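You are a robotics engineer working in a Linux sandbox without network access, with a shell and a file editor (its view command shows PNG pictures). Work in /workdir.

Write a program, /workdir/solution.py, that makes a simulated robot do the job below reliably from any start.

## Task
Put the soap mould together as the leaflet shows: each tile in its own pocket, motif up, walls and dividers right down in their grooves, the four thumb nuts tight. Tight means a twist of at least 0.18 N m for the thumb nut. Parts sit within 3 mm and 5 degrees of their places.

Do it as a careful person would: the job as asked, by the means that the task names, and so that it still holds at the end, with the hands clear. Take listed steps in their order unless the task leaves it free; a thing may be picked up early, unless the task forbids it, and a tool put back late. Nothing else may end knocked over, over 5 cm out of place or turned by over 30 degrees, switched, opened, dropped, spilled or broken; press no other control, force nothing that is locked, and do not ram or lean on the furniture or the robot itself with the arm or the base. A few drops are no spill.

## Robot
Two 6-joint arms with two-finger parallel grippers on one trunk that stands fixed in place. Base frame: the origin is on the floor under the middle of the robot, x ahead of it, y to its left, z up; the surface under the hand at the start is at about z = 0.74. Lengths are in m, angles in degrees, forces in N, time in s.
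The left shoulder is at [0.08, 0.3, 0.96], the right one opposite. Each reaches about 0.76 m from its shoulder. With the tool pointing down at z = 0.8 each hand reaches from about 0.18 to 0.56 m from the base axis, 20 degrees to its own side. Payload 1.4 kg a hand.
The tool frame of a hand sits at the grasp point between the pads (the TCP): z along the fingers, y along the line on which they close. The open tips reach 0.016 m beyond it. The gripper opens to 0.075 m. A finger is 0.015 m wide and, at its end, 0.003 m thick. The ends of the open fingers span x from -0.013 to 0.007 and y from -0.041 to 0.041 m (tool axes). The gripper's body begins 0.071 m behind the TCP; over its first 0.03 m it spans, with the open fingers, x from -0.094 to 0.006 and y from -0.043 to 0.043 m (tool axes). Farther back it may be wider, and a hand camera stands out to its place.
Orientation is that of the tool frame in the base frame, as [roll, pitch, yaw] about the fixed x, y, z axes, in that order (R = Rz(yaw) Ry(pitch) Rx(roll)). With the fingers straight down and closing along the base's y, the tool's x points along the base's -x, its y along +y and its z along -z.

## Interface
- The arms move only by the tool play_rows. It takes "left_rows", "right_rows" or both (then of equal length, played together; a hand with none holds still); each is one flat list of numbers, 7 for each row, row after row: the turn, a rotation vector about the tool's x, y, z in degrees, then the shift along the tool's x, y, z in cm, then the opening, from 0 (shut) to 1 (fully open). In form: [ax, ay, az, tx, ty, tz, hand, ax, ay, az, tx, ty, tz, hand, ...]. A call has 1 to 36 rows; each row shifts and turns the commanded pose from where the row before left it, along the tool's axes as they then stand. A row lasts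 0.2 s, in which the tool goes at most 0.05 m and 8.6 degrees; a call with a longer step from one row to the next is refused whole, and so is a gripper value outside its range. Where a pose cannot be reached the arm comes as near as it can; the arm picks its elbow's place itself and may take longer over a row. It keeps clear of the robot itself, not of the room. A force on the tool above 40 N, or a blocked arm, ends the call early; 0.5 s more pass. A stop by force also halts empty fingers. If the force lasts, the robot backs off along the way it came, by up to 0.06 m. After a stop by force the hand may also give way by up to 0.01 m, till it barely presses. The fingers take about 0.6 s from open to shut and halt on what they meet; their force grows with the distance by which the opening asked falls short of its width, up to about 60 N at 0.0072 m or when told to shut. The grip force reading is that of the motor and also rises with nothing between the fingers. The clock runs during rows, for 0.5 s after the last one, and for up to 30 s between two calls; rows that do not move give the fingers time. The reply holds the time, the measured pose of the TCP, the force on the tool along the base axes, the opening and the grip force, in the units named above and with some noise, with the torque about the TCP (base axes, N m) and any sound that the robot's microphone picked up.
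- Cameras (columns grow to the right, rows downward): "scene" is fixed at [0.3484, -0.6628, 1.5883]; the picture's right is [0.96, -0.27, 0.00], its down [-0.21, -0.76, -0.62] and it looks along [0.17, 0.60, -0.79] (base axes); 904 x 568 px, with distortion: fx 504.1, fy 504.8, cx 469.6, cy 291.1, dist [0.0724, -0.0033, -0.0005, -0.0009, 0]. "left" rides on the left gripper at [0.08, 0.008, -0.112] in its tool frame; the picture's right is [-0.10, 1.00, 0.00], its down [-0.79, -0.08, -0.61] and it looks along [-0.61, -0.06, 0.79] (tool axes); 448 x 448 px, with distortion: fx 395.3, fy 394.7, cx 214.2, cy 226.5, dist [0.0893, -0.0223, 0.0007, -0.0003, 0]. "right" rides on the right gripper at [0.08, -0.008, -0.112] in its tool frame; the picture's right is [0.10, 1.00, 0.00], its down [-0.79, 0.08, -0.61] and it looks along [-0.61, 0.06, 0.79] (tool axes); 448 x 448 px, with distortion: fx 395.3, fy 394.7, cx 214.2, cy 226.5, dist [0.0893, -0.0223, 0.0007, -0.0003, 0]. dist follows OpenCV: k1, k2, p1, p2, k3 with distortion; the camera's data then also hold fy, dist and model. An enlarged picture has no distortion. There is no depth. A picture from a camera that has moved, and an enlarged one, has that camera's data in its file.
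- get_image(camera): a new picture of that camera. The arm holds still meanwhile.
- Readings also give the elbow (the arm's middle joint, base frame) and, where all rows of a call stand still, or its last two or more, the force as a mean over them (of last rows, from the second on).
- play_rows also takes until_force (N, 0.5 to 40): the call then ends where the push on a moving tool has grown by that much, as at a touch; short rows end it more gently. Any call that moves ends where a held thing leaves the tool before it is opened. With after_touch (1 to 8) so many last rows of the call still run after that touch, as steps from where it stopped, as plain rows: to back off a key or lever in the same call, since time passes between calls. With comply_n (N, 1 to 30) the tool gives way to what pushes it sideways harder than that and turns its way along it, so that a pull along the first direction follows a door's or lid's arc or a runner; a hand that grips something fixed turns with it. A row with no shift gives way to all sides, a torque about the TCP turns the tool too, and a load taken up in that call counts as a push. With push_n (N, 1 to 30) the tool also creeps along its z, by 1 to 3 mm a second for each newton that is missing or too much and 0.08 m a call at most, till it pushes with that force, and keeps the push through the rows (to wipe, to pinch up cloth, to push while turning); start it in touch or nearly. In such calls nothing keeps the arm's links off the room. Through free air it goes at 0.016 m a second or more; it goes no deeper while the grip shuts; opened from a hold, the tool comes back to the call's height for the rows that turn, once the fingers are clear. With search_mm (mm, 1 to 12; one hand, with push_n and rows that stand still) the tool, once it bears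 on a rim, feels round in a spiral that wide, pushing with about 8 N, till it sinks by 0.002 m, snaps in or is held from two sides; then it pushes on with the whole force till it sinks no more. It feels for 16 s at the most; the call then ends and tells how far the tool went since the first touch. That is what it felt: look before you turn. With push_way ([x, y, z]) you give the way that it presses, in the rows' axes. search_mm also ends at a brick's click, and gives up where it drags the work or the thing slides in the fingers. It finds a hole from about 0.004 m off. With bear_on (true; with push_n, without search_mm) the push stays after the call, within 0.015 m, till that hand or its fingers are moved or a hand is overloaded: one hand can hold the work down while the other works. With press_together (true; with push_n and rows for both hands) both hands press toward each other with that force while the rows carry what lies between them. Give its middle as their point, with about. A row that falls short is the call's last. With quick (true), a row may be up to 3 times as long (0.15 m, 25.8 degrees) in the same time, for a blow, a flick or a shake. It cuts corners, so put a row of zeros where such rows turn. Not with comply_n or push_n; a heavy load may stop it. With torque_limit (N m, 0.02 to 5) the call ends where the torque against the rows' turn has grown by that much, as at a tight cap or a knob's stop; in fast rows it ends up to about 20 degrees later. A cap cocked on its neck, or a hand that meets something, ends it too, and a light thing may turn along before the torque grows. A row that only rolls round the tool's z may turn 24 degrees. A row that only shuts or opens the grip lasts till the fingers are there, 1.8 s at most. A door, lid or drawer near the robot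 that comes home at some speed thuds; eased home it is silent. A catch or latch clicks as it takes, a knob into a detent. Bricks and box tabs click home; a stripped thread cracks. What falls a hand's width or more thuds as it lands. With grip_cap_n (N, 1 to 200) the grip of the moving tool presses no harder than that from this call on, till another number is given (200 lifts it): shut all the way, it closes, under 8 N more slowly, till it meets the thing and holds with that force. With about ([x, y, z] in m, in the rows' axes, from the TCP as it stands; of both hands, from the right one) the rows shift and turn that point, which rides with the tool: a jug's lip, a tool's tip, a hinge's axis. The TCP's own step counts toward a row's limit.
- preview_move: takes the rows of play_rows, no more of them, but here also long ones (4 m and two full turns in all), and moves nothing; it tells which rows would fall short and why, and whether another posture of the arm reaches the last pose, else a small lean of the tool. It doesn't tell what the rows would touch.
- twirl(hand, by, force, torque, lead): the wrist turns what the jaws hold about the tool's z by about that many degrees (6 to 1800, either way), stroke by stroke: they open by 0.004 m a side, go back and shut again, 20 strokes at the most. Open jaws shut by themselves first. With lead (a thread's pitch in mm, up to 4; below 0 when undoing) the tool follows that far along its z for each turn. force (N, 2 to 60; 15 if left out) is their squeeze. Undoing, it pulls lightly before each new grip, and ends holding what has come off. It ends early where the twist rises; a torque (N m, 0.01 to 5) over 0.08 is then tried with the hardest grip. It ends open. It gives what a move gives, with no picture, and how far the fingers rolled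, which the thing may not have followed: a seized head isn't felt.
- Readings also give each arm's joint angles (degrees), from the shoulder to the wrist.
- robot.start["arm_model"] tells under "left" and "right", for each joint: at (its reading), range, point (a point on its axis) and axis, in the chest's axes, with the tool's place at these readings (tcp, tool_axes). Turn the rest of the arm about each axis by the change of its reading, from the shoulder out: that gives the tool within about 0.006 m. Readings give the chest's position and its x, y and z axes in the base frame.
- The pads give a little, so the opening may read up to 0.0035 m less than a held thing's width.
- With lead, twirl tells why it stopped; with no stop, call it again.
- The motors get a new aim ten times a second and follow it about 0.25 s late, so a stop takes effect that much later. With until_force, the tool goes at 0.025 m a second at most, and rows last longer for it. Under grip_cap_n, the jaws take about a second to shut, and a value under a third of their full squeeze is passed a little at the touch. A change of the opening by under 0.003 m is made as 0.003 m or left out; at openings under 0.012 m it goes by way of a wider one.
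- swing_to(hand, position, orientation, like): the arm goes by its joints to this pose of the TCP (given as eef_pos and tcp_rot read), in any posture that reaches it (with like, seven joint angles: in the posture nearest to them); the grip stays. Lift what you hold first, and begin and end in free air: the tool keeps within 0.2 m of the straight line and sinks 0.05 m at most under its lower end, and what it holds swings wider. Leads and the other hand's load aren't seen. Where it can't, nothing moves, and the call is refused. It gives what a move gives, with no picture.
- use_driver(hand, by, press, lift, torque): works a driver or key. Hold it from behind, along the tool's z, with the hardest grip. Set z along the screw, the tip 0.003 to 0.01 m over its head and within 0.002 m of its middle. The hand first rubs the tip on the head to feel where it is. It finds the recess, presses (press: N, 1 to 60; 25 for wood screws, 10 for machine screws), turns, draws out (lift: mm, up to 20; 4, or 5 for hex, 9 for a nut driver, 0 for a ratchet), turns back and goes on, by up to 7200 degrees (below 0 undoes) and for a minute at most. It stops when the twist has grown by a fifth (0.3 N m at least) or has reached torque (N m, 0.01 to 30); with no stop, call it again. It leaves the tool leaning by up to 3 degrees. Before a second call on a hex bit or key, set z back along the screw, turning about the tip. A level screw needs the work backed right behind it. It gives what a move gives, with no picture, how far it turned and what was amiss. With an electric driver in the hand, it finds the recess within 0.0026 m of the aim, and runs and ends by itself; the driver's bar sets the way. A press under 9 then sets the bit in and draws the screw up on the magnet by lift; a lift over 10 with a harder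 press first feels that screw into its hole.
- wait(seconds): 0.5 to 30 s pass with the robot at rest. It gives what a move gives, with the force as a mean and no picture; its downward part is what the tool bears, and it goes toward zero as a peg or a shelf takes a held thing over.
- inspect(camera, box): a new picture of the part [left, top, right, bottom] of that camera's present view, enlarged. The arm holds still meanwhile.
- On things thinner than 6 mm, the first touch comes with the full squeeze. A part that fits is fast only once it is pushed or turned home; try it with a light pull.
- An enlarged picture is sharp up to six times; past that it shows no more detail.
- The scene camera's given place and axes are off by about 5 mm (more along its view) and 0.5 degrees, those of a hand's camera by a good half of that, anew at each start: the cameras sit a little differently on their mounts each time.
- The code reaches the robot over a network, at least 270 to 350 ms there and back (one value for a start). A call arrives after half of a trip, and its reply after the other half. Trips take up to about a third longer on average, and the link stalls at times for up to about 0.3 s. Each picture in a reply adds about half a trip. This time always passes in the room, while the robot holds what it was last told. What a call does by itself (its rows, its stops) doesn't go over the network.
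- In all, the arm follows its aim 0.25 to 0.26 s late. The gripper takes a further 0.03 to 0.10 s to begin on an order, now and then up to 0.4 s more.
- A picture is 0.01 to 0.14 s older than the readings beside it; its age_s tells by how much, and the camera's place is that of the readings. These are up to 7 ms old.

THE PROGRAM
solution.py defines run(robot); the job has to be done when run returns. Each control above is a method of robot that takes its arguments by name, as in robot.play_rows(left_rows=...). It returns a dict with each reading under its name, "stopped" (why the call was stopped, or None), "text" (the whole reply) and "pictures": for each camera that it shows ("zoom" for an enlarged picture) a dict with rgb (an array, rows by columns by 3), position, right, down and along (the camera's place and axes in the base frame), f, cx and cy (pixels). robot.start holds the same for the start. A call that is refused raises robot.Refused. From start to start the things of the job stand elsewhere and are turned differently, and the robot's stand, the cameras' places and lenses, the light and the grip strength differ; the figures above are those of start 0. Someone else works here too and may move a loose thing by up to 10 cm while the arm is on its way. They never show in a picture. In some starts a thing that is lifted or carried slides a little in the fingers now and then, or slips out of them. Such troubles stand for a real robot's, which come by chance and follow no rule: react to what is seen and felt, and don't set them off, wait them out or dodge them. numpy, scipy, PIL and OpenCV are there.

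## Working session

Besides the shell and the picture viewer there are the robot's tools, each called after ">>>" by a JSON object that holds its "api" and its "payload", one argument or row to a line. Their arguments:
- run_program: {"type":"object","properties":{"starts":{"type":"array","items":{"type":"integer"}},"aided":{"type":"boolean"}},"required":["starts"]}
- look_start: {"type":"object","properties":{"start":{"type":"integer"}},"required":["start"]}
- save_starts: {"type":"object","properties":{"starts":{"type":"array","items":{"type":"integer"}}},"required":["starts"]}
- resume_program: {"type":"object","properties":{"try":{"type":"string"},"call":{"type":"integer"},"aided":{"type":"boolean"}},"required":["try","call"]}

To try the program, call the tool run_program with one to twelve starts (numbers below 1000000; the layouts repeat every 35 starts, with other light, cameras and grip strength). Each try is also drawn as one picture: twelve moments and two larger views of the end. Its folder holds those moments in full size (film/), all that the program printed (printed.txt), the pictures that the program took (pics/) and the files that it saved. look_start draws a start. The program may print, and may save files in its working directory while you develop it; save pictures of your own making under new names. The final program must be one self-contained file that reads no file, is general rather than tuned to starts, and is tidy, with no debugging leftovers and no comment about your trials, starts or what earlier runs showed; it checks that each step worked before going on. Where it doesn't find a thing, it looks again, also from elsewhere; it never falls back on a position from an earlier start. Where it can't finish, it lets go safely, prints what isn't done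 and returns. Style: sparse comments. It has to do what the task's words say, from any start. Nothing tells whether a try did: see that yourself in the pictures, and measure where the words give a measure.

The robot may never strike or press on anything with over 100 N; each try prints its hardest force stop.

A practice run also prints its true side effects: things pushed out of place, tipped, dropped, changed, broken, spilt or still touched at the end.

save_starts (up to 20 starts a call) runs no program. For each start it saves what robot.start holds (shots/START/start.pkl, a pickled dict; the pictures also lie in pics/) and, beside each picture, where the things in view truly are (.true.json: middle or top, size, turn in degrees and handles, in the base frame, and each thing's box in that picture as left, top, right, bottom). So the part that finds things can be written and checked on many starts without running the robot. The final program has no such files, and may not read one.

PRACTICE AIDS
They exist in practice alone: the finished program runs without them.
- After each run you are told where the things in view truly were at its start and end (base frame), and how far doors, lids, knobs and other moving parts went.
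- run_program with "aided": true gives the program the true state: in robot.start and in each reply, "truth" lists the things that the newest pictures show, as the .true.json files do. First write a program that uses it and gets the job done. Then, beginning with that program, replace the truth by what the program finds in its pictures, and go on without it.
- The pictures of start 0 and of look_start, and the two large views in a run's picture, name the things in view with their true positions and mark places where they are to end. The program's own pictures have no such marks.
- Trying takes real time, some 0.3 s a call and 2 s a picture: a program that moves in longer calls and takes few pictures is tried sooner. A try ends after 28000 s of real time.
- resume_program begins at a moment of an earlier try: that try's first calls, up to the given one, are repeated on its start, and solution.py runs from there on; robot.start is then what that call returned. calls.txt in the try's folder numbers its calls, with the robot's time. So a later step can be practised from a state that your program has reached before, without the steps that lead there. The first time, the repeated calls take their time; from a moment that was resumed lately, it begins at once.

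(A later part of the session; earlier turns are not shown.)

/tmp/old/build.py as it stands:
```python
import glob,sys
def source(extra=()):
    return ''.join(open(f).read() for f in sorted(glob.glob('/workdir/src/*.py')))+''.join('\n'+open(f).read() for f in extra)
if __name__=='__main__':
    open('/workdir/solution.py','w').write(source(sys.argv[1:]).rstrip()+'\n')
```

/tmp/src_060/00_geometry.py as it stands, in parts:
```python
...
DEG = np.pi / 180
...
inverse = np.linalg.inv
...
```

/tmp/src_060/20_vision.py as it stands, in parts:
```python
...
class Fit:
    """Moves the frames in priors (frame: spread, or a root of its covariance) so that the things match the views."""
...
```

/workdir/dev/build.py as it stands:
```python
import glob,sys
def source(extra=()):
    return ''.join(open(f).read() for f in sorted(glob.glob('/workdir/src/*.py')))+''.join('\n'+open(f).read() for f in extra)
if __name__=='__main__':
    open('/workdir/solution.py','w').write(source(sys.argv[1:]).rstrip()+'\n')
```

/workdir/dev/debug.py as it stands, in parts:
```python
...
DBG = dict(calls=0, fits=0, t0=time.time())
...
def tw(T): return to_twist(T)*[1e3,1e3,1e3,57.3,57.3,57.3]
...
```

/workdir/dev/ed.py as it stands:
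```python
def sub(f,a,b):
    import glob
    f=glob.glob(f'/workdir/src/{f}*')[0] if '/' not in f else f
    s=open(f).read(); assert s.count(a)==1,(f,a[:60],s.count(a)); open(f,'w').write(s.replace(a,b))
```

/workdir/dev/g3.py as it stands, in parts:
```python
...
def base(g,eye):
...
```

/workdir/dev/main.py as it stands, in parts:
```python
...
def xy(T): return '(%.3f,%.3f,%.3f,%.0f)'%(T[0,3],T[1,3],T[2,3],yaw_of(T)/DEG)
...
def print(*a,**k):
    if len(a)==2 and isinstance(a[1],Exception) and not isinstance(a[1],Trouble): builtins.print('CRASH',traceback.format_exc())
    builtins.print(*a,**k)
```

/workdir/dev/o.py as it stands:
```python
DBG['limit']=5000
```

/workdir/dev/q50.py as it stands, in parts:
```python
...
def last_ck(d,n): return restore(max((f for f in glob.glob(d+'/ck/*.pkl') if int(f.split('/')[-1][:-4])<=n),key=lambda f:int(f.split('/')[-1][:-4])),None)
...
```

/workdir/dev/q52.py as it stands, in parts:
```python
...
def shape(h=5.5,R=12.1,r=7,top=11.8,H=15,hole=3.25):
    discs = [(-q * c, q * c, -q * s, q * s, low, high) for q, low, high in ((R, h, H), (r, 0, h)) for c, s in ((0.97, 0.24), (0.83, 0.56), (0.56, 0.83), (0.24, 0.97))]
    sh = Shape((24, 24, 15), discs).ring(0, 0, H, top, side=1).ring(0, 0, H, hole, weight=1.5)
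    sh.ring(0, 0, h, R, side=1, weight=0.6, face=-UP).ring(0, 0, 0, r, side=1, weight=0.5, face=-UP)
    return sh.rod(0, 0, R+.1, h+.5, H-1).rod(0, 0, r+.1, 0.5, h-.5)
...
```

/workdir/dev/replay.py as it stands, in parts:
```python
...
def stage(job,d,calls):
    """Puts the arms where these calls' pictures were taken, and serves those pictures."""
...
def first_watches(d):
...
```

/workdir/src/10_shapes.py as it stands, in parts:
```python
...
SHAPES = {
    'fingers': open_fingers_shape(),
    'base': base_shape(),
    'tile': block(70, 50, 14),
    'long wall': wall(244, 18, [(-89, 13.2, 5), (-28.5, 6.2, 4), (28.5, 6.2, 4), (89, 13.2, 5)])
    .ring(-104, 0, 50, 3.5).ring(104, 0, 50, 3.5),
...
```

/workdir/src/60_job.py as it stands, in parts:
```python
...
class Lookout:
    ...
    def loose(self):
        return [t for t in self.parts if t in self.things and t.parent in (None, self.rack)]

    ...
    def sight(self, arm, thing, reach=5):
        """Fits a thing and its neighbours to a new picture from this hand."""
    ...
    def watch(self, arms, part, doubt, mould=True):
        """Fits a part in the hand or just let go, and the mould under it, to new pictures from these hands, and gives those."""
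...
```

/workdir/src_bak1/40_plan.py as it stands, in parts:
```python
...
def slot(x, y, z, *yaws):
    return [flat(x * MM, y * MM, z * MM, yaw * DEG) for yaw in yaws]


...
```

```bash
cd /workdir && cat src/70_hands.py && cd dev && cat > q56.py <<'E'
from q50 import *
from q52 import shape
d='/workdir/runs/060_start237'; job=last_ck(d,1155); arm,=stage(job,d,[1157]); nut=[t for t in job.loose() if t.kind=='nut'][0]
_s=Fit.support
def support(self,*a,**k):
    r=_s(self,*a,**k)
    if a and a[0].kind=='nut': DBG['s']=r[0]
    return r
Fit.support=support
job.sight(arm,nut); print('sight',DBG['s'],xy(nut.world),np.arccos(nut.T[2,2])/DEG)
for d in ('058_start231','058_start233','058_start235'):
    d='/workdir/runs/'+d
    for a,name,calls,_ in first_watches(d):
        if name!='nut': continue
        out=[]
        for sh in (shape(),SHAPES['nut']):
            job=last_ck(d,a); arms=stage(job,d,calls); arms.sort(key=lambda a:not a.held); part=arms[0].held; part.shape=sh
            try: job.watch(arms,part,1); out.append((tw(inverse(job.base.world)@part.world)[:3].round(1),round(DBG['s'],2)))
            except Trouble as e: out.append(e)
        print(d[-3:],a,*out)
E
python q56.py
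```

```text
# ---------------------------------------------------------------- what the hands do

def spiral(part, T, radius, rows):
    """Poses that circle in on this one; a long part is also turned to and fro."""
    middle, length = (T @ part.T)[:3, 3], part.shape.size[0]
    twist = UP * 1.2 / length * (length > 0.1)
    return [shift(r * np.cos(k), r * np.sin(k)) @ about(middle, twist * r * np.sin(0.6 * k)) @ T
            for r, k in zip(np.linspace(radius, 0, rows), np.arange(rows) * np.pi / 4 + RNG.uniform(0, 6))]


class Hands(Lookout):
    def press(self, arm, poses, force):
        """Lets the tool creep straight down, till it pushes with that force, while it goes through these poses."""
        path = self.rig.reachable(arm, poses + [raised(poses[-1], -0.01)])
        way = arm.read[:3, :3].T @ unit(path.pop()[:3, 3] - path[-1][:3, 3])
        return self.rig.play({arm: path}, push_n=force, push_way=way.tolist())

    def rise(self, arm, height=HOVER):
        """Lifts the tool straight up, as far as the arm can."""
        start = arm.tool.T
        for _ in range(3):
            risen = arm.tool.T[2, 3] - start[2, 3]
            poses = line(raised(start, risen), raised(start, height), 0.015)
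            poses = poses[:np.r_[arm.ease(arm.solve(poses)) > -6 * DEG, False].argmin()]
            if poses and risen < height - 0.007:
                self.rig.follow({arm: self.rig.reachable(arm, poses)})

    def withdraw(self, arms):
        """Takes these hands, all at once, up from the table or back from the other hand, and turns their arms outwards."""
        paths = {}
        for arm in arms:
            q = arm.solve(arm.tool.T @ shift(z=-0.05))
            if arm.tool.T[2, 3] < TABLE + 0.15 or arm.ease(q) < 0:
                q = lifted(arm, arm.q, TABLE + 0.15)
            paths[arm] = self.rig.rows_through(arm, [q, q - (0.25, 0, 0, 0, 0, 0)], 0.02)
        self.rig.follow(paths)

    def approach(self, arm, thing, target, opening):
        """Brings the tool over a pose that is tied to a thing, and corrects it by what the hand's camera shows."""
        self.use(arm)
        hover = lambda: lookout(arm, raised(target(), HOVER), opening, self.around(thing))
        self.swing(arm, hover(), opening)
        for reach in (5, 2, 2):
            self.sight(arm, thing, reach)
            if gap(arm.tool.T, hover())[0] < 0.003:
                break
            self.rig.move(arm, hover())
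        return target()

    def close(self, way):
        arm, part = way.arm, way.part
        self.rig.grip({arm: 0}, grip_cap_n=200)
        if not max(-0.004, -0.6 * way.width) < arm.opening - way.width < 0.002:
            self.rig.grip({arm: way.opening})
            raise Trouble(f'the fingers missed the {part.name}')
        part.attach(arm.tool)
        middle = apply(part.T, UP * part.shape.size[2] / 2)
        across = part.T[:3, :3] @ way.grasp[:3, 1]
        part.T = shift(y=-middle[1]) @ about(middle, np.cross(across, (0, 1, 0))) @ part.T
        arm.held, arm.way, arm.width, arm.tries = part, way, arm.opening, 0

    def release(self, arm, spare=0.004):
        part, arm.held = arm.held, None
        self.rig.grip({arm: arm.width + 0.001 + spare})
        part.attach(None)

    def pick(self, way):
        arm, part, rig = way.arm, way.part, self.rig
        part.handled += 1
        F, size = stance(part)
        depth = size[2] + 0.003 - apply(inverse(F) @ way.pick(), TIPS)[:, 2].min()
        clear = lambda: shift(*depth * stance(part)[0][:3, 2]) @ way.pick()
        self.approach(arm, part, lambda: raised(clear(), -depth), way.opening)
        T, F = way.pick(), stance(part)[0]
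        rig.settle(arm, clear(), 0.001, tries=2)
        rig.move(arm, T, step=0.012)
        rig.settle(arm, T, 0.0012, tries=2)
        if gap(arm.tool.T, T)[0] > 0.004:
            raise Trouble(f'the hand does not get down to the {part.name}')
        in_mould = not gaps(size, np.array([planar(F)[0]]), planar(F)[1], [self.base]).any()
        if propped(part):
            part.T = about(F[:3, 3], F[:3, 0] * way.lean) @ part.T
            rig.move(arm, part.T @ way.grasp, step=0.006)
        self.close(way)
        self.rise(arm, SKIM if part.kind == 'nut' and upright(part) else max(HOVER, in_mould * (ENTRY[part.kind] + 0.01)))

    def put_down(self, arm, goal, blindly=False):
        part = arm.held
        self.swing(arm, raised(goal @ inverse(part.T), 0.06 if blindly else SKIM if part.kind == 'nut' else 0.02))
        if not blindly:
            self.watch([arm], part, 1, mould=False)
        T = goal @ inverse(part.T)
        self.rig.play({arm: self.rig.rows_along(arm, [raised(T, 0.008), raised(T, -0.001)], 0.005)}, until_force=18)
        if not blindly:
            self.rig.settle(arm, T, 0.002, tries=1)
        self.release(arm, 0.008)
        part.T = flat(*part.T[:2, 3], 0, 0) @ shift(*-goal[:2, 3]) @ goal
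        self.rise(arm)
        if part.kind == 'nut' and goal[2, 2] < 0.9:
            self.lose(part)
            self.search()
        else:
            part.T = stance(part)[0] if part.kind == 'nut' else part.T
            self.sight(arm, part)

    def hand_over(self, give, take, meeting):
        giver, taker, part, rig = give.arm, take.arm, give.part, self.rig
        self.pick(give)
        self.swing(giver, meeting @ give.grasp)
        self.swing(taker, part.world @ take.grasp @ shift(z=-0.05), take.opening)
        for doubt, back in ((1, 0.025), (0.5, 0)):
            self.watch([giver, taker], part, doubt, mould=False)
            rig.settle(taker, part.world @ take.grasp @ shift(z=-back), 0.0012, tries=2)
        self.close(take)
        giver.held = None
        rig.grip({giver: give.opening})
        rig.move(giver, giver.tool.T @ shift(z=-0.05))
        self.park(giver)

    def misfit(self, part, where):
        """How far the corners of the part's underside are beside their places, and how high the lowest and the highest are."""
        points = corners(part.shape.hull[0])[::2] * (part.kind != 'nut')
        off = apply(inverse(self.base.world @ where) @ part.world, points) - points
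        return abs(off[:, :2]).max(), off[:, 2].min(), off[:, 2].max()

    def seated(self, part, where):
        aside, low, high = self.misfit(part, where)
        return aside < 0.004 and low < 0.0035 and high < min(0.55 * ENTRY[part.kind], 0.005)

    def fix(self, part, slot, where):
        slot.part, part.parent, part.T = part, self.base, where.copy()

    def holding(self, arm, where, height):
        """The tool's pose that has its part that high over a place, as level as the arm's reach allows."""
        goal = self.base.world @ where
        tilt = np.cross(UP, (inverse(goal) @ arm.held.world)[:3, 2])
        return arm.first_reached([raised(goal @ pose(turn(share * tilt)) @ inverse(arm.held.T), height) for share in (0, 0.3, 0.6, 1)])

    def place(self, arm, slot, where):
        """Sets a part over its place while both cameras watch, dips it till it enters, and then works it home."""
        rig, part, entry = self.rig, arm.held, ENTRY[slot.kind]
        tool_at = functools.partial(self.holding, arm, where)
        self.use(arm)
        self.swing(arm, arm.first_reached([tool_at(entry + height) for height in (0.012, 0.008, 0.005)]))
        arms = [arm] + [rig.other(arm)] * self.observe(rig.other(arm), self.base.world @ where, part)
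        if turn_round(self.watch(arms, part, 1)[-1], part, self.things):
            arm.way.grasp, arm.way.attitude = inverse(part.T), part.world[:3, :3]
            raise Trouble(f'the {part.name} is the wrong way round')
        for height in (0.008, 0.005, 0.005):
            rig.follow({arm: rig.way_in(arm, tool_at(entry + height))})
            self.watch(arms, part, 0.5)
            if self.misfit(part, where)[0] < 0.0015:
                break
        if part.name != slot.name:
            raise Trouble(f'the tile in the hand turns out to be {part.name}')
        dips = pushes = 0
        reached = np.inf
        while not self.seated(part, where):
            aside, low, high = self.misfit(part, where)
            entered = aside < 0.004 and high < entry - (0.0015 if high - low < 0.005 else 0.01)
            nearly = dips + pushes > 2 and aside < 0.004 and low < 0.0035 and high < entry
            if entered and pushes > 3 and high < entry / 2 or part.kind == 'tile' and nearly:
                break
            if dips > 10 or pushes > 5 or arm.pivoted() > 25 * DEG:
                raise Trouble(f'the {part.name} does not go home')
            if entered and high < reached - 0.004:
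                depth = entry - 0.014 if high > entry - 0.008 > 0.03 else -0.002
                rig.play({arm: rig.rows_along(arm, [tool_at(depth)], 0.005)}, until_force=18)
                reached = high
            elif entered:
                pushes += 1
                self.press(arm, spiral(part, tool_at((low + high) / 2), min(0.001 * pushes, 0.003), 16), 8)
            elif part.kind == 'tile' and aside < 0.004 and dips % 3:
                level = lambda T: flat(*T[:2, 3], 0, yaw_of(T))
                self.press(arm, spiral(part, level(self.base.world @ where) @ inverse(level(part.world)) @ arm.tool.T, 0.005, 32), 6)
                dips += 1
            else:
                if dips:
                    rig.trim(arm, 0.7, low < entry + 0.0015)
                over, under = tool_at(entry + 0.003), tool_at(entry - 0.005)
                dip = line(over, under, 0.003) + spiral(part, under, 0.003, 20 * (dips % 3 == 2))
                rig.play({arm: rig.way_in(arm, over) + rig.reachable(arm, dip)})
                dips, reached = dips + 1, np.inf
            self.watch(arms, part, 0.6)
        self.release(arm, 0.003)
        part.T = raised(self.base.world @ where, max(self.misfit(part, where)[1] - 0.004, 0) / 2)
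        self.rise(arm)
        part.attach(self.base)
        self.watch(arms, part, 0.6)
        if not self.seated(part, where):
            part.attach(None)
            raise Trouble(f'the {part.name} does not sit right')
        self.fix(part, slot, where)

    def follow_nut(self, arm, nut):
        """Fits the mould, with the nut on its stud, to a new picture."""
        mould, before = [self.base] + self.riders(self.base), nut.T
        view = self.rig.look(arm)
        for k in (1, 3):
            priors = {nut: spread((0, 0, 1), 0), self.base: on_table(3 * k, 1.2 * k), arm.tool: spread(0.7, 0.15)}
            fit = Fit([view], mould, priors, self.things, spacing=3)
            if fit.search([self.base, arm.tool], mould, 4000 * k).search([nut], [nut], 100).refine().support()[0] > 0.48:
                arm.keep_fix()
                nut.T = before
                return
            fit.undo()
        self.lose(self.base)
        raise Trouble('the mould is not where it was')

    def tighten(self, slot):
        """Spins a nut most of the way down with a light grip, then turns it with the full grip till it resists."""
        rig, nut = self.rig, slot.part
        nut.handled += 1
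        arm, tilt, first, last, entry = strokes(rig.arms, nut)
        turning = lambda a, b, step: rig.reachable(arm, [raised(nut_pose(nut, yaw, tilt), (yaw - a) * PITCH if yaw <= a else 0.012)
                                                         for yaw in np.linspace(a, b, int(abs(a - b) / step) + 2)])
        twist = lambda: rig.reply[arm.name + '_moment'][2]
        self.use(arm)
        self.swing(arm, raised(nut_pose(nut, entry, tilt), HOVER), 0.042)
        self.follow_nut(arm, nut)
        rig.move(arm, raised(nut_pose(nut, entry, tilt), 0.015), nut_pose(nut, entry, tilt), step=0.012)
        start, idle = entry, [0.1]
        for _ in range(int(11 * 2 * np.pi / (first - last)) + 3):
            if gap(arm.tool.T, nut_pose(nut, start, tilt))[0] > 0.025:
                raise Trouble('a finger has caught on the mould')
            rig.settle(arm, nut_pose(nut, start, tilt), 0.0018, 0, tries=1)
            rig.settle(arm, nut_pose(nut, start, tilt), 0.0035, 0, tries=1)
            if gap(arm.tool.T, nut_pose(nut, start, tilt))[0] > 0.006:
                raise Trouble('the fingers do not get round the nut')
            arm.asked, yaw = 0, last
            spinning = nut.T[2, 3] + (last - start) * PITCH > NUT_SEAT + 0.0004
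            if spinning:
                stopped = rig.play({arm: turning(start, last, 13 * DEG)}, quick=True, grip_cap_n=12)
                idle.append(twist())
            else:
                rig.grip({arm: 0}, grip_cap_n=200)
                ends = np.linspace(start, last, int((start - last) / (40 * DEG)) + 2)
                for begin, yaw in zip(ends, ends[1:]):
                    stopped = rig.play({arm: turning(begin, yaw, 5 * DEG)[1:]}, onward=True, torque_limit=0.45)
                    slot.tight = 'torque' in (stopped or '') or twist() > max(np.median(idle), 0.1) + 0.26
                    if slot.tight or stopped:
                        break
            if stopped:
                yaw = last + (yaw_of(arm.tool.T @ inverse(nut_pose(nut, last, tilt))) + 0.3) % (2 * np.pi) - 0.3
            elif arm.opening < 0.018:
                slot.part, slot.tight = None, False
                self.lose(nut)
                raise Trouble('the nut is not on its stud')
            nut.T[2, 3] = NUT_SEAT if stopped else max(nut.T[2, 3] + (yaw - start) * PITCH, NUT_SEAT)
            start = entry if slot.tight else first
            if stopped or not spinning:
                rig.grip({arm: 0.042})
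            arm.asked = 0.042
            rig.follow({arm: turning(yaw, start, 22 * DEG)}, onward=True, quick=True)
            if slot.tight:
                return self.rise(arm)
            self.follow_nut(arm, nut)
        raise Trouble('a nut does not get tight')

    def slide(self, arm, thing, touch, move, hook):
        """Moves a thing along the table with the shut fingertips, which either press on it or reach behind it."""
        rig = self.rig
        thing.handled += 1
        T = self.approach(arm, thing, lambda: thing.world @ touch, 0)
        rig.move(arm, raised(T, HOVER), raised(T, 0.002), step=0.012)
        tips = apply(T, TIPS).mean(0)
        pull = apply(move, tips) - tips
        if hook:
            rig.move(arm, shift(*pull + 0.012 * unit(pull)) @ T, step=0.008)
            rig.move(arm, shift(*pull) @ T, step=0.008)
        else:
            self.press(arm, [T] * 5 + line(T, shift(*pull + 0.005 * unit(pull)) @ T, 0.008), 8 if thing is self.rack else 5)
        thing.T = move @ thing.T
        self.rise(arm)
        if grounded(thing):
            self.sight(arm, thing, 12)
        else:
            self.lose(thing)
            self.search()

    def drag_base(self, target):
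        """Pinches a stud, or if need be a nut, with each hand and takes the base as far towards the target as there is a way."""
        rig, base = self.rig, self.base
        height = max([0.062] + [t.T[2, 3] + t.shape.size[2] + 0.002 for t in self.riders(base) if t.kind != 'nut'])
        for (nuts, opening), share in itertools.product(((False, 0.026), (True, 0.042)), (1, 0.6, 0.3)):
            goal = between(base.world, target, share)
            studs = [np.r_[slot.poses[0][:2, 3], height] for slot in self.steps[-1] if nuts or not slot.part]
            grips = base_drag(rig.arms, base, goal, studs, opening, self.around(base, *self.riders(base)))
            if grips:
                break
        else:
            return
        for slot in self.steps[-1]:
            slot.tight &= not any(np.allclose(slot.poses[0][:2, 3], stud[:2]) for stud, _ in grips.values())
        self.use(rig.left)
        planned = base.world
        at = lambda arm, B: shift(*apply(B, grips[arm][0]) - apply(planned, grips[arm][0])) @ grips[arm][1]
        for arm in rig.arms:
            self.swing(arm, raised(at(arm, base.world), 0.045), opening)
            self.sight(arm, base)
        for rise in (0.033, 0):
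            rig.follow({arm: rig.rows_along(arm, [raised(at(arm, base.world), rise)], 0.012) for arm in rig.arms})
        rig.grip({arm: 0 for arm in rig.arms}, grip_cap_n=15)
        if not all(0.002 < arm.opening < opening - 0.015 for arm in rig.arms):
            raise Trouble('the fingers missed a stud')
        way = line(base.world, goal, 0.009, 3 * DEG)
        base.T = goal
        for poses in (way, [goal] * 2, [goal] * 2):
            rig.follow({arm: rig.reachable(arm, [at(arm, B) for B in poses]) for arm in rig.arms})
            if all(gap(arm.tool.T, at(arm, goal))[0] < 0.004 for arm in rig.arms):
                break
        rig.grip({arm: opening for arm in rig.arms})
        rig.follow({arm: rig.rows_along(arm, [raised(at(arm, goal), 0.045)], 0.015) for arm in rig.arms})
        self.sight(rig.right, base, 10)

sight 0.6909852632532517 (0.525,0.427,0.745,96) 51.837907102486206
231 720 (array([-110. ,   82. ,  105.2]), np.float64(0.75)) (array([-110. ,   81.7,  105.4]), np.float64(0.82))
231 823 (array([106.7,  74.3,  99.9]), np.float64(0.71)) (array([106.7,  74.2, 100.2]), np.float64(0.69))
231 961 (array([-108.5,  -74.3,  105.6]), np.float64(0.79)) (array([-108.6,  -74.2,  105.8]), np.float64(0.8))
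231 1056 (array([107.2, -86.6, 102.6]), np.float64(0.74)) (array([107. , -87. , 102.8]), np.float64(0.7))
233 620 (array([-103.1,   82.7,  105.4]), np.float64(0.71)) (array([-103.2,   82.7,  105.6]), np.float64(0.71))
233 703 (array([102.9,  82.8, 106. ]), np.float64(0.85)) (array([102.6,  83. , 106.5]), np.float64(0.88))
233 795 (array([-103.8,  -81.5,  106.3]), np.float64(0.75)) (array([-103.9,  -81.5,  106.5]), np.float64(0.74))
233 892 (array([104.1, -83.6, 105.4]), np.float64(0.81)) (array([104.3, -83.7, 105.6]), np.float64(0.82))
235 642 (array([-103.3,   82.8,   99.6]), np.float64(0.68)) (array([-102.8,   82.1,  100. ]), np.float64(0.75))
235 773 (array([103.4,  79.9, 102.5]), np.float64(0.75)) (array([104.1,  80.9, 102.6]), np.float64(0.83))
235 866 (array([-101.3,  -82.2,  104.5]), np.float64(0.78)) (array([-101.4,  -82.8,  105.1]), np.float64(0.74))
235 960 (array([103.5, -85.5, 101.5]), np.float64(0.78)) (array([103.5, -86.2, 102.2]), np.float64(0.81))
```

```bash
cd /workdir && grep -n -E '^\[[0-9]+ [0-9]+s\] (>|!!|STOPPED|  found)|thud' runs/060_start237/printed.txt | cut -c1-150 | awk -F'[][ ]' '$2>=560 && $2<=853' | head -60; sed -n 324,350p runs/060_start237/printed.txt | cut -c1-200; grep -n 'def strokes' -A32 src/40_plan.py; grep -n 'def reachable' -B1 -A16 src/30_arm.py
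```

```text
194:[562 837s] > draw_near long divider(0.568,0.287,0.746,-53)
195:[562 837s] > pick left long divider(0.568,0.287,0.746,-53) cost 0.3 lean 0 tilt 15 at -3 open 23
198:[574 847s] > place left slot long divider (0.000,0.000,0.020,0)
213:[597 885s] > draw_near cross divider(0.634,0.336,0.746,-54)
214:[597 885s] > pick left cross divider(0.634,0.336,0.746,-54) cost 2.3 lean 4 tilt 25 at -24 open 24
218:[610 894s] !! in pick the hand does not get down to the cross divider
220:[610 894s] > recover
221:[611 895s] > search
222:[617 904s]   found nut(0.524,0.426,0.745,101) LOST []
223:[617 904s] > scrutinise nut(0.524,0.426,0.745,101)
224:[626 916s] > draw_near cross divider(0.630,0.337,0.746,-54)
225:[626 916s] > pick left cross divider(0.630,0.337,0.746,-54) cost 2.8 lean 4 tilt 30 at -25 open 24
229:[639 929s] > place left slot cross divider (-0.029,0.000,0.020,90)
242:[659 972s] > draw_near cross divider(0.599,0.313,0.746,-54)
243:[659 972s] > pick left cross divider(0.599,0.313,0.746,-54) cost 1.5 lean 4 tilt 15 at -21 open 24
247:[667 980s] !! in pick the left arm cannot reach there
249:[667 980s] > recover
250:[668 980s] > search
251:[674 988s]   found LOST []
252:[674 988s] > draw_near cross divider(0.602,0.316,0.746,-54)
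253:[674 988s] > pick left cross divider(0.602,0.316,0.746,-54) cost 3.0 lean 4 tilt 30 at -25 open 24
256:[684 996s] > place left slot cross divider (0.029,0.000,0.020,90)
273:[710 1058s] > return_rack
274:[710 1058s] > pick right bar(0.671,-0.376,0.740,-25) cost 3.0 lean 0 tilt 30 at -22 open 52
277:[721 1067s] > place right slot bar (0.104,0.000,0.070,90)
290:[741 1104s] > return_rack
291:[741 1104s] > draw_near bar(0.649,-0.207,0.740,152)
292:[741 1108s] > slide right bar(0.649,-0.207,0.740,152) (0.008,0.001,0.026,-61) (-0.019,-0.012,0.000,-0) 
297:[751 1121s] > return_rack
298:[751 1121s] > pick right bar(0.634,-0.217,0.740,153) cost 2.8 lean 0 tilt 25 at 6 open 52
301:[762 1128s] > place right slot bar (-0.104,0.000,0.070,-90)
314:[782 1164s] > return_rack
315:[782 1164s] > pick left nut(0.429,0.447,0.740,26) cost 0.3 lean 0 tilt 15 at -2 open 42
318:[793 1173s] > place left slot nut (-0.104,0.084,0.086,60)
327:[807 1204s] > tighten slot nut
334:[821 1256s] !! in tighten the left arm cannot reach there
336:[821 1256s] > recover
337:[822 1259s] > search
338:[830 1272s]   found LOST []
339:[830 1272s] > tighten slot nut
346:[844 1320s] !! in tighten the left arm cannot reach there
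348:[844 1320s] > recover
349:[844 1320s] > search
350:[852 1336s]   found LOST []
351:[852 1336s] > tighten slot nut
[804 1202s]    misfit [-0.1 -0.  -1.2  0.1  0.8 -0.1] xy 0.1 z -1.2..-1.2
[807 1204s]  fit watch 0.76/817 base 0.66/44 [ 0.4  0.2  0.   0.   0.  -0. ] [ 0.   0.2  0.1  0.   0.1 -0.1] [-0.   0.3 -0.3 -0.  -0.   0.1]
[807 1204s]    misfit [ 0.2 -0.4  0.2 -0.5  0.8 -0. ] xy 0.4 z 0.2..0.2
[807 1204s] > tighten slot nut
[810 1208s]  fit follow_nut 0.81/323 base 0.00/0 [ 0.6 -1.1  0.   0.   0.  -0.3] [-0.2 -0.  -0.5 -0.  -0.2  0. ]
[813 1219s]   twist True 12 [0.02, 0.0, 0.03] w 24.3 14.1
[815 1224s]  fit follow_nut 0.80/457 base 0.00/0 [-2.1  1.8  0.   0.   0.   0.1] [ 0.6  0.1  1.8  0.2 -0.3 -0. ]
[817 1236s]   twist True 12 [0.04, 0.0, 0.07] w 24.3 12.8
[819 1240s]  fit follow_nut 0.85/420 base 0.00/0 [-0.3  1.7  0.   0.   0.   0.3] [ 0.3  0.1  0.9  0.1 -0.2 -0. ]
[821 1256s]   twist True 12 [0.03, 0.03, 0.06] w 24.1 11.7
[821 1256s] !! in tighten the left arm cannot reach there
Trouble: the left arm cannot reach there
[821 1256s] > recover
[822 1259s] > search
[830 1272s]   found LOST []
[830 1272s] > tighten slot nut
[832 1276s]  fit follow_nut 0.82/327 base 0.00/0 [-0.7  2.6  0.   0.   0.   0.2] [-0.   0.1 -0.5 -0.1 -0.1  0. ]
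[835 1286s]   twist True 12 [-0.06, -0.09, 0.03] w 24.5 14.3
[837 1289s]  fit follow_nut 0.83/418 base 0.00/0 [ 1.4 -0.6  0.   0.   0.  -0.3] [ 0.   0.   0.4  0.1 -0.2 -0. ]
[839 1301s]   twist True 12 [0.08, 0.1, 0.05] w 23.9 14.3
[841 1307s]  fit follow_nut 0.84/442 base 0.00/0 [-2.5  3.2  0.   0.   0.   0.2] [ 1.   0.2  2.9  0.2 -0.1 -0. ]
[844 1320s]   twist True 12 [-0.01, 0.07, 0.07] w 23.9 12.1
[844 1320s] !! in tighten the left arm cannot reach there
Trouble: the left arm cannot reach there
[844 1320s] > recover
[844 1320s] > search
[852 1336s]   found LOST []
417:def strokes(arms, nut):
418-    """The arm and tilt that turn a nut farthest in one stroke; the headings at which strokes begin and end, and the hand comes down."""
419-    options = []
420-    for arm, tilt, bend in itertools.product(arms, np.array([0, 8, 15, 22, 30, 36]) * DEG, (8 * DEG, 14 * DEG)):
421-        yaws = np.angle(planar(nut.world)[0] - complex(*arm.foot[:2])) + np.arange(150, -150, -3) * DEG
422-        poses = np.array([nut_pose(nut, yaw, tilt) for yaw in yaws])
423-        q = arm.solve([poses, raised(poses, HOVER)])
424-        on, over = arm.ease(q)
425-        good = (on > 4 * DEG) & (q[0, :, 2] > STRAIGHTEST + bend) & off_deck(poses, 0.003)
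426-        for fine, run in itertools.groupby(range(len(yaws)), good.__getitem__):
427-            run = list(run)
428-            entry = max(run[:len(run) // 2 + 1], key=lambda i: min(over[i], 5 * DEG))
429-            if fine and len(run) > 10 and over[entry] > -2 * DEG:
430-                worth = 3 * DEG * len(run) - 1.5 * tilt + 6 * bend + 0.3 * whim(nut)
431-                options.append((worth, arm, tilt, yaws[run[0]], yaws[run[-1]], yaws[entry]))
432-    if not options:
433-        raise Trouble('no hand can turn a nut there')
434-    return max(options, key=lambda option: option[0])[1:]
435-
436-
437-# ---------------------------------------------------------------- moving things about on the table (places are complex numbers)
438-
439-def planar(T):
440-    return complex(T[0, 3], T[1, 3]), yaw_of(T)
441-
442-
443-def footprint(thing):
444-    F, size = stance(thing)
445-    return apply(F, grid((-size[0] / 2, size[0] / 2), (-size[1] / 2, size[1] / 2), (0, 0), step=0.012))[:, :2] @ (1, 1j)
446-
447-
448-def gaps(size, spots, yaws, things):
449-    """The gaps between each thing and a rectangle at each of these places."""
232-
233:    def reachable(self, arm, poses):
234-        """True poses as the readings would have them."""
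235-        postures = arm.solve(poses)
236-        if arm.ease(postures).min() < -6 * DEG:
237-            raise Trouble(f'the {arm.name} arm cannot reach there')
238-        return list(arm.forward(postures))
239-
240-    def follow(self, paths, **options):
241-        stopped = self.play(paths, **options)
242-        if stopped:
243-            raise Trouble(stopped)
244-
245-    def move(self, arm, *poses, step=0.02, **options):
246-        self.follow({arm: self.rows_along(arm, poses, step)}, **options)
247-
248-    def settle(self, arm, T, within=0.7 * MM, lever=0.05, tries=3):
249-        """Corrects the tool's pose till it is that near, for points as far from it as the lever."""
```

```bash
cd /workdir && PYTHONPATH=dev python - <<'E'
from ed import sub
sub('80','''                progress = sum(slot.done for slot in self.slots)
''','''                progress = [(slot.done, slot.part.T[2, 3]) for slot in self.slots if slot.part]
''')
E
python dev/build.py dev/debug.py dev/main.py dev/o.py
```

```text
(no output)
```

>>> {"api": "resume_program", "payload": {
  "try": "060_start237",
  "call": 1155
}}

```text
start 237: the program crashed; ended at 2163 s after 0 calls; force stops 14, the hardest at 60 N; side effects: sm nut3 on the floor; picture: runs/061_start237/film.png
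truly, at the start (base frame, m): mould base middle [0.601, 0.011, 0.786], turned -96.0 degrees; pink motif tile middle [0.515, -0.342, 0.747], turned -61.0 degrees; yellow motif tile middle [0.332, -0.488, 0.747], turned 3.0 degrees; teal motif tile middle [0.469, -0.229, 0.747], turned 49.0 degrees; purple motif tile middle [0.364, -0.209, 0.747], turned -87.0 degrees; orange motif tile middle [0.5, -0.476, 0.747], turned -18.0 degrees; blue motif tile middle [0.394, -0.366, 0.747], turned 112.0 degrees; long wall middle [0.339, 0.289, 0.765], turned -98.0 degrees; end wall middle [0.437, 0.227, 0.765], turned 93.0 degrees; cross divider middle [0.606, 0.309, 0.771], turned -54.0 degrees; clamp bar middle [0.649, -0.212, 0.745], turned 152.0 degrees; long wall middle [0.39, 0.27, 0.765], turned 90.0 degrees; end wall middle [0.48, 0.278, 0.765], turned -94.0 degrees; cross divider middle [0.638, 0.332, 0.771], turned -54.0 degrees; clamp bar middle [0.669, -0.382, 0.745], turned -27.0 degrees; long divider middle [0.573, 0.286, 0.771], turned -54.0 degrees
truly, at the end (base frame, m): mould base middle [0.385, -0.253, 0.799], turned 171.0 degrees; pink motif tile middle [0.435, -0.301, 0.775], turned 171.0 degrees; yellow motif tile middle [0.379, -0.291, 0.775], turned -9.0 degrees; purple motif tile middle [0.448, -0.224, 0.774], turned 171.0 degrees; orange motif tile middle [0.391, -0.215, 0.775], turned -9.0 degrees; long wall middle [0.61, -0.116, 0.756], turned 77.0 degrees; end wall middle [0.424, 0.26, 0.765], turned 81.0 degrees; cross divider middle [0.606, 0.309, 0.771], turned -54.0 degrees; clamp bar middle [0.651, -0.215, 0.745], turned 153.0 degrees; long wall middle [0.381, 0.295, 0.765], turned 82.0 degrees; end wall middle [0.48, 0.278, 0.765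], turned -94.0 degrees; cross divider middle [0.638, 0.332, 0.771], turned -54.0 degrees; clamp bar middle [0.669, -0.382, 0.745], turned -27.0 degrees; long divider middle [0.573, 0.286, 0.771], turned -54.0 degrees; thumb nut middle [0.538, 0.424, 0.751], turned -86.0 degrees
Traceback (most recent call last):
  File "solution.py", line 2997, in run
    robot=Tap(robot); job=resume(robot) or Job(robot)
                          ~~~~~~^^^^^^^
  File "solution.py", line 2956, in resume
    f=sorted(best)[-1]; job=restore(f,robot); say('resumed',f); return job
      ~~~~~~~~~~~~^^^^
IndexError: list index out of range
```

```bash
cd /workdir && echo "DBG['until']=lambda job: sum(s.done for s in job.slots)>=1" > dev/o.py && python dev/build.py dev/debug.py dev/main.py dev/o.py
```

```text
(no output)
```

>>> {"api": "run_program", "payload": {
  "starts": [237]
}}

```text
start 237: the program ran to its end; ended at 353 s after 157 calls; force stops 0; side effects: none; picture: runs/062_start237/film.png
truly, at the start (base frame, m): mould base middle [0.601, 0.011, 0.786], turned -96.0 degrees; pink motif tile middle [0.515, -0.342, 0.747], turned -61.0 degrees; yellow motif tile middle [0.332, -0.488, 0.747], turned 3.0 degrees; teal motif tile middle [0.469, -0.229, 0.747], turned 49.0 degrees; purple motif tile middle [0.364, -0.209, 0.747], turned -87.0 degrees; orange motif tile middle [0.5, -0.476, 0.747], turned -18.0 degrees; blue motif tile middle [0.394, -0.366, 0.747], turned 112.0 degrees; long wall middle [0.339, 0.289, 0.765], turned -98.0 degrees; end wall middle [0.437, 0.227, 0.765], turned 93.0 degrees; cross divider middle [0.606, 0.309, 0.771], turned -54.0 degrees; clamp bar middle [0.649, -0.212, 0.745], turned 152.0 degrees; long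 wall middle [0.39, 0.27, 0.765], turned 90.0 degrees; end wall middle [0.48, 0.278, 0.765], turned -94.0 degrees; cross divider middle [0.638, 0.332, 0.771], turned -54.0 degrees; clamp bar middle [0.669, -0.382, 0.745], turned -27.0 degrees; long divider middle [0.573, 0.286, 0.771], turned -54.0 degrees
truly, at the end (base frame, m): mould base middle [0.46, -0.015, 0.786], turned -86.0 degrees; pink motif tile middle [0.515, -0.342, 0.747], turned -61.0 degrees; yellow motif tile middle [0.498, -0.012, 0.762], turned 95.0 degrees; teal motif tile middle [0.469, -0.229, 0.747], turned 49.0 degrees; purple motif tile middle [0.364, -0.209, 0.747], turned -87.0 degrees; orange motif tile middle [0.5, -0.476, 0.747], turned -18.0 degrees; blue motif tile middle [0.394, -0.366, 0.747], turned 112.0 degrees; long wall middle [0.339, 0.289, 0.765], turned -98.0 degrees; end wall middle [0.437, 0.227, 0.765], turned 93.0 degrees; cross divider middle [0.606, 0.309, 0.771], turned -54.0 degrees; clamp bar middle [0.649, -0.212, 0.745], turned 152.0 degrees; long wall middle [0.39, 0.27, 0.765], turned 90.0 degrees; end wall middle [0.48, 0.278, 0.765], turned -94.0 degrees; cross divider middle [0.638, 0.332, 0.771], turned -54.0 degrees; clamp bar middle [0.669, -0.382, 0.745], turned -27.0 degrees; long divider middle [0.573, 0.286, 0.771], turned -54.0 degrees
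  misfit [ 0.1  0.3  1.4  0.1  1.6 -0.1] xy 0.3 z 0.4..2.4
[154 232s]    misfit [ 0.4 -0.2  1.9  0.1  1.6 -0.1] xy 0.5 z 0.9..2.9
[157 234s]  fit watch 0.73/1240 base 0.71/1050 [-0.3 -0.   0.   0.   0.  -0. ] [ 0.6 -0.4  1.1  0.   0.2  0. ] [ 0.1  0.3 -0.3 -0.  -0.  -0. ]
[157 234s]    misfit [ 0.1  0.4 -0.1 -0.3 -0.1  0.3] xy 0.6 z -0.3..0.0
[157 234s] stop
[157 234s] END 1 done; MB 263 cpu 42
                                                                                                                                                                                                                                                                                                                                                                                                                                                                                                                                                                                                                                                                                                                                                                                                                                                                                                                                                                                                                                                                                                                                                                                                                                                                                                                                                                                                                                                                                                                                                                                                                                                                                                                                                                                                                                                                                                                                                                                                                                                                                  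                                                                                                  .
```

```bash
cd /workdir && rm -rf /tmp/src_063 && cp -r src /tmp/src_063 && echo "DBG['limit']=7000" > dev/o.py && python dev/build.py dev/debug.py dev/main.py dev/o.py
```

```text
(no output)
```

>>> {"api": "run_program", "payload": {
  "starts": [240,241,242,243,244,245,246,247,248,249]
}}

```text
start 240: the program ran to its end; ended at 1936 s after 994 calls; force stops 0; side effects: none; picture: runs/063_start240/film.png
truly, at the start (base frame, m): mould base middle [0.411, 0.027, 0.786], turned -92.0 degrees; pink motif tile middle [0.36, -0.271, 0.747], turned -110.0 degrees; yellow motif tile middle [0.237, -0.458, 0.747], turned -27.0 degrees; teal motif tile middle [0.397, -0.157, 0.747], turned -77.0 degrees; purple motif tile middle [0.244, -0.191, 0.747], turned -107.0 degrees; orange motif tile middle [0.354, -0.382, 0.747], turned 36.0 degrees; blue motif tile middle [0.254, -0.298, 0.747], turned 174.0 degrees; long wall middle [0.223, 0.301, 0.765], turned 80.0 degrees; end wall middle [0.345, 0.367, 0.765], turned 84.0 degrees; cross divider middle [0.555, 0.344, 0.771], turned -57.0 degrees; clamp bar middle [0.55, -0.319, 0.745], turned 72.0 degrees; long wall middle [0.294, 0.324, 0.765], turned 87.0 degrees; end wall middle [0.409, 0.284, 0.765], turned -70.0 degrees; cross divider middle [0.588, 0.366, 0.771], turned -57.0 degrees; clamp bar middle [0.598, -0.026, 0.745], turned 92.0 degrees; long divider middle [0.521, 0.322, 0.771], turned -57.0 degrees
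truly, at the end (base frame, m): mould base middle [0.41, 0.027, 0.786], turned -92.0 degrees; pink motif tile middle [0.451, 0.083, 0.762], turned -92.0 degrees; teal motif tile middle [0.447, -0.031, 0.762], turned -92.0 degrees; purple motif tile middle [0.373, 0.085, 0.762], turned -92.0 degrees; orange motif tile middle [0.372, 0.028, 0.762], turned 88.0 degrees; blue motif tile middle [0.37, -0.029, 0.762], turned 88.0 degrees; long wall middle [0.327, 0.03, 0.785], turned -92.0 degrees; end wall middle [0.407, -0.062, 0.785], turned -2.0 degrees; cross divider middle [0.409, -0.002, 0.785], turned -2.0 degrees; clamp bar middle [0.406, -0.077, 0.815], turned -2.0 degrees; long wall middle [0.494, 0.024, 0.785], turned 88.0 degrees; end wall middle [0.413, 0.116, 0.785], turned 178.0 degrees; cross divider middle [0.412, 0.055, 0.785], turned -2.0 degrees; clamp bar middle [0.413, 0.132, 0.815], turned -1.0 degrees; long divider middle [0.41, 0.027, 0.785], turned -92.0 degrees; thumb nut middle [0.33, 0.134, 0.827], turned 174.0 degrees
grew by the amount asked; the commanded pose is now the measured one
[990 2570s] TEXT ["right joints allow a turn about the tool's z of: [10.0, -230.0]", 'stopped in row 8 (right hand): the torque grew by the amount asked; the commanded pose is now the measured one']
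[990 2570s]   twist True 0.45 [-0.02, 0.28, -0.07] w 23.4 58.9
The mould is put together.
[994 2578s] END 19 done; MB 296 cpu 174
                                                                                                                                                                                                                                                                                                                                                                                                                                                                                                                                                                                                                                                                                                                                                                                                                                                                                                                                                                                                                                                                                                                                                                                                                                                                                                                                                                                                                                                                                                                                                                                                                                                                                                                                                                                                                                                                                                                                                                                                                                                                                                                                                                                    .

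start 241: the program ran to its end; ended at 2071 s after 1182 calls; force stops 0; side effects: none; picture: runs/063_start241/film.png
truly, at the start (base frame, m): mould base middle [0.552, -0.076, 0.786], turned -1.0 degrees; pink motif tile middle [0.447, -0.392, 0.747], turned -88.0 degrees; yellow motif tile middle [0.407, -0.554, 0.747], turned -60.0 degrees; teal motif tile middle [0.486, -0.294, 0.747], turned -75.0 degrees; purple motif tile middle [0.355, -0.272, 0.747], turned 59.0 degrees; orange motif tile middle [0.474, -0.462, 0.747], turned -86.0 degrees; blue motif tile middle [0.349, -0.414, 0.747], turned 122.0 degrees; long wall middle [0.339, 0.215, 0.765], turned -88.0 degrees; end wall middle [0.441, 0.174, 0.765], turned 80.0 degrees; cross divider middle [0.625, 0.131, 0.771], turned -91.0 degrees; clamp bar middle [0.598, -0.421, 0.745], turned -90.0 degrees; long wall middle [0.387, 0.168, 0.765], turned 90.0 degrees; end wall middle [0.502, 0.172, 0.765], turned -84.0 degrees; cross divider middle [0.665, 0.13, 0.771], turned -91.0 degrees; clamp bar middle [0.783, -0.386, 0.745], turned 90.0 degrees; long divider middle [0.585, 0.132, 0.771], turned -91.0 degrees
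truly, at the end (base frame, m): mould base middle [0.43, -0.032, 0.786], turned 2.0 degrees; pink motif tile middle [0.371, 0.005, 0.762], turned 2.0 degrees; yellow motif tile middle [0.428, 0.007, 0.762], turned 2.0 degrees; teal motif tile middle [0.485, 0.009, 0.762], turned 2.0 degrees; purple motif tile middle [0.375, -0.072, 0.762], turned -178.0 degrees; orange motif tile middle [0.432, -0.07, 0.762], turned 2.0 degrees; blue motif tile middle [0.489, -0.067, 0.762], turned -178.0 degrees; long wall middle [0.427, 0.051, 0.785], turned -178.0 degrees; end wall middle [0.519, -0.029, 0.785], turned 92.0 degrees; cross divider middle [0.459, -0.03, 0.799], turned -88.0 degrees; clamp bar middle [0.598, -0.421, 0.745], turned -90.0 degrees; long wall middle [0.434, -0.116, 0.785], turned 2.0 degrees; end wall middle [0.341, -0.036, 0.785], turned -88.0 degrees; cross divider middle [0.435, -0.052, 0.771], turned 2.0 degrees; clamp bar middle [0.783, -0.386, 0.745], turned 90.0 degrees; long divider middle [0.375, 0.169, 0.742], turned -36.0 degrees
79 2916s] !! in place the cross divider does not sit right
Trouble: the cross divider does not sit right
[1179 2916s] > recover
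Not done: cross divider is not in its place; cross divider is not in its place; bar is not in its place; bar is not in its place; nut is not in its place; nut is not in its place; nut is not in its place; nut is not in its place
[1182 2921s] END 11 done; MB 243 cpu 238
                                                                                                                                                                                                                                                                                                                                                                                                                                                                                                                                                                                                                                                                                                                                                                                                                                                                                                                                                                                                                                                                                                                                                                                                                                                                                                                                                                                                                                                                                                                                                                                                                                                                                                                                                                                                                                                                                                                                                                                                                                                                                                                                                                                    .

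start 242: the program ran to its end; ended at 2081 s after 1082 calls; force stops 0; side effects: none; picture: runs/063_start242/film.png
truly, at the start (base frame, m): mould base middle [0.619, 0.026, 0.786], turned 84.0 degrees; pink motif tile middle [0.462, -0.267, 0.747], turned -86.0 degrees; yellow motif tile middle [0.344, -0.41, 0.747], turned -172.0 degrees; teal motif tile middle [0.432, -0.069, 0.747], turned 105.0 degrees; purple motif tile middle [0.354, -0.173, 0.747], turned 128.0 degrees; orange motif tile middle [0.428, -0.351, 0.747], turned -90.0 degrees; blue motif tile middle [0.342, -0.279, 0.747], turned -82.0 degrees; long wall middle [0.351, 0.453, 0.765], turned -92.0 degrees; end wall middle [0.446, 0.311, 0.765], turned 94.0 degrees; cross divider middle [0.574, 0.304, 0.771], turned -104.0 degrees; clamp bar middle [0.618, -0.282, 0.745], turned -92.0 degrees; long wall middle [0.397, 0.319, 0.765], turned 87.0 degrees; end wall middle [0.485, 0.32, 0.765], turned -90.0 degrees; cross divider middle [0.613, 0.294, 0.771], turned -104.0 degrees; clamp bar middle [0.717, -0.288, 0.745], turned 100.0 degrees; long divider middle [0.535, 0.313, 0.771], turned -104.0 degrees
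truly, at the end (base frame, m): mould base middle [0.424, 0.018, 0.786], turned 87.0 degrees; blue motif tile middle [0.466, 0.072, 0.762], turned -93.0 degrees; long wall middle [0.341, 0.022, 0.785], turned -93.0 degrees; end wall middle [0.42, -0.071, 0.785], turned -3.0 degrees; cross divider middle [0.424, -0.011, 0.785], turned 177.0 degrees; clamp bar middle [0.419, -0.086, 0.815], turned -3.0 degrees; long wall middle [0.508, 0.014, 0.785], turned 87.0 degrees; end wall middle [0.429, 0.107, 0.785], turned 177.0 degrees; cross divider middle [0.427, 0.046, 0.785], turned 177.0 degrees; clamp bar middle [0.429, 0.122, 0.815], turned 178.0 degrees; long divider middle [0.425, 0.018, 0.785], turned 87.0 degrees; thumb nut middle [0.513, 0.117, 0.827], turned -125.0 degrees; thumb nut middle [0.336, -0.082, 0.827], turned -99.0 degrees; thumb nut middle [0.346, 0.126, 0.827], turned -105.0 degrees; divider block middle [0.575, 0.306, 0.75], turned -104.0 degrees
 -0.1 -0.   0. ]
[1074 2658s]   twist True 0.45 [-0.19, -0.3, 0.06] w 24.1 52.3
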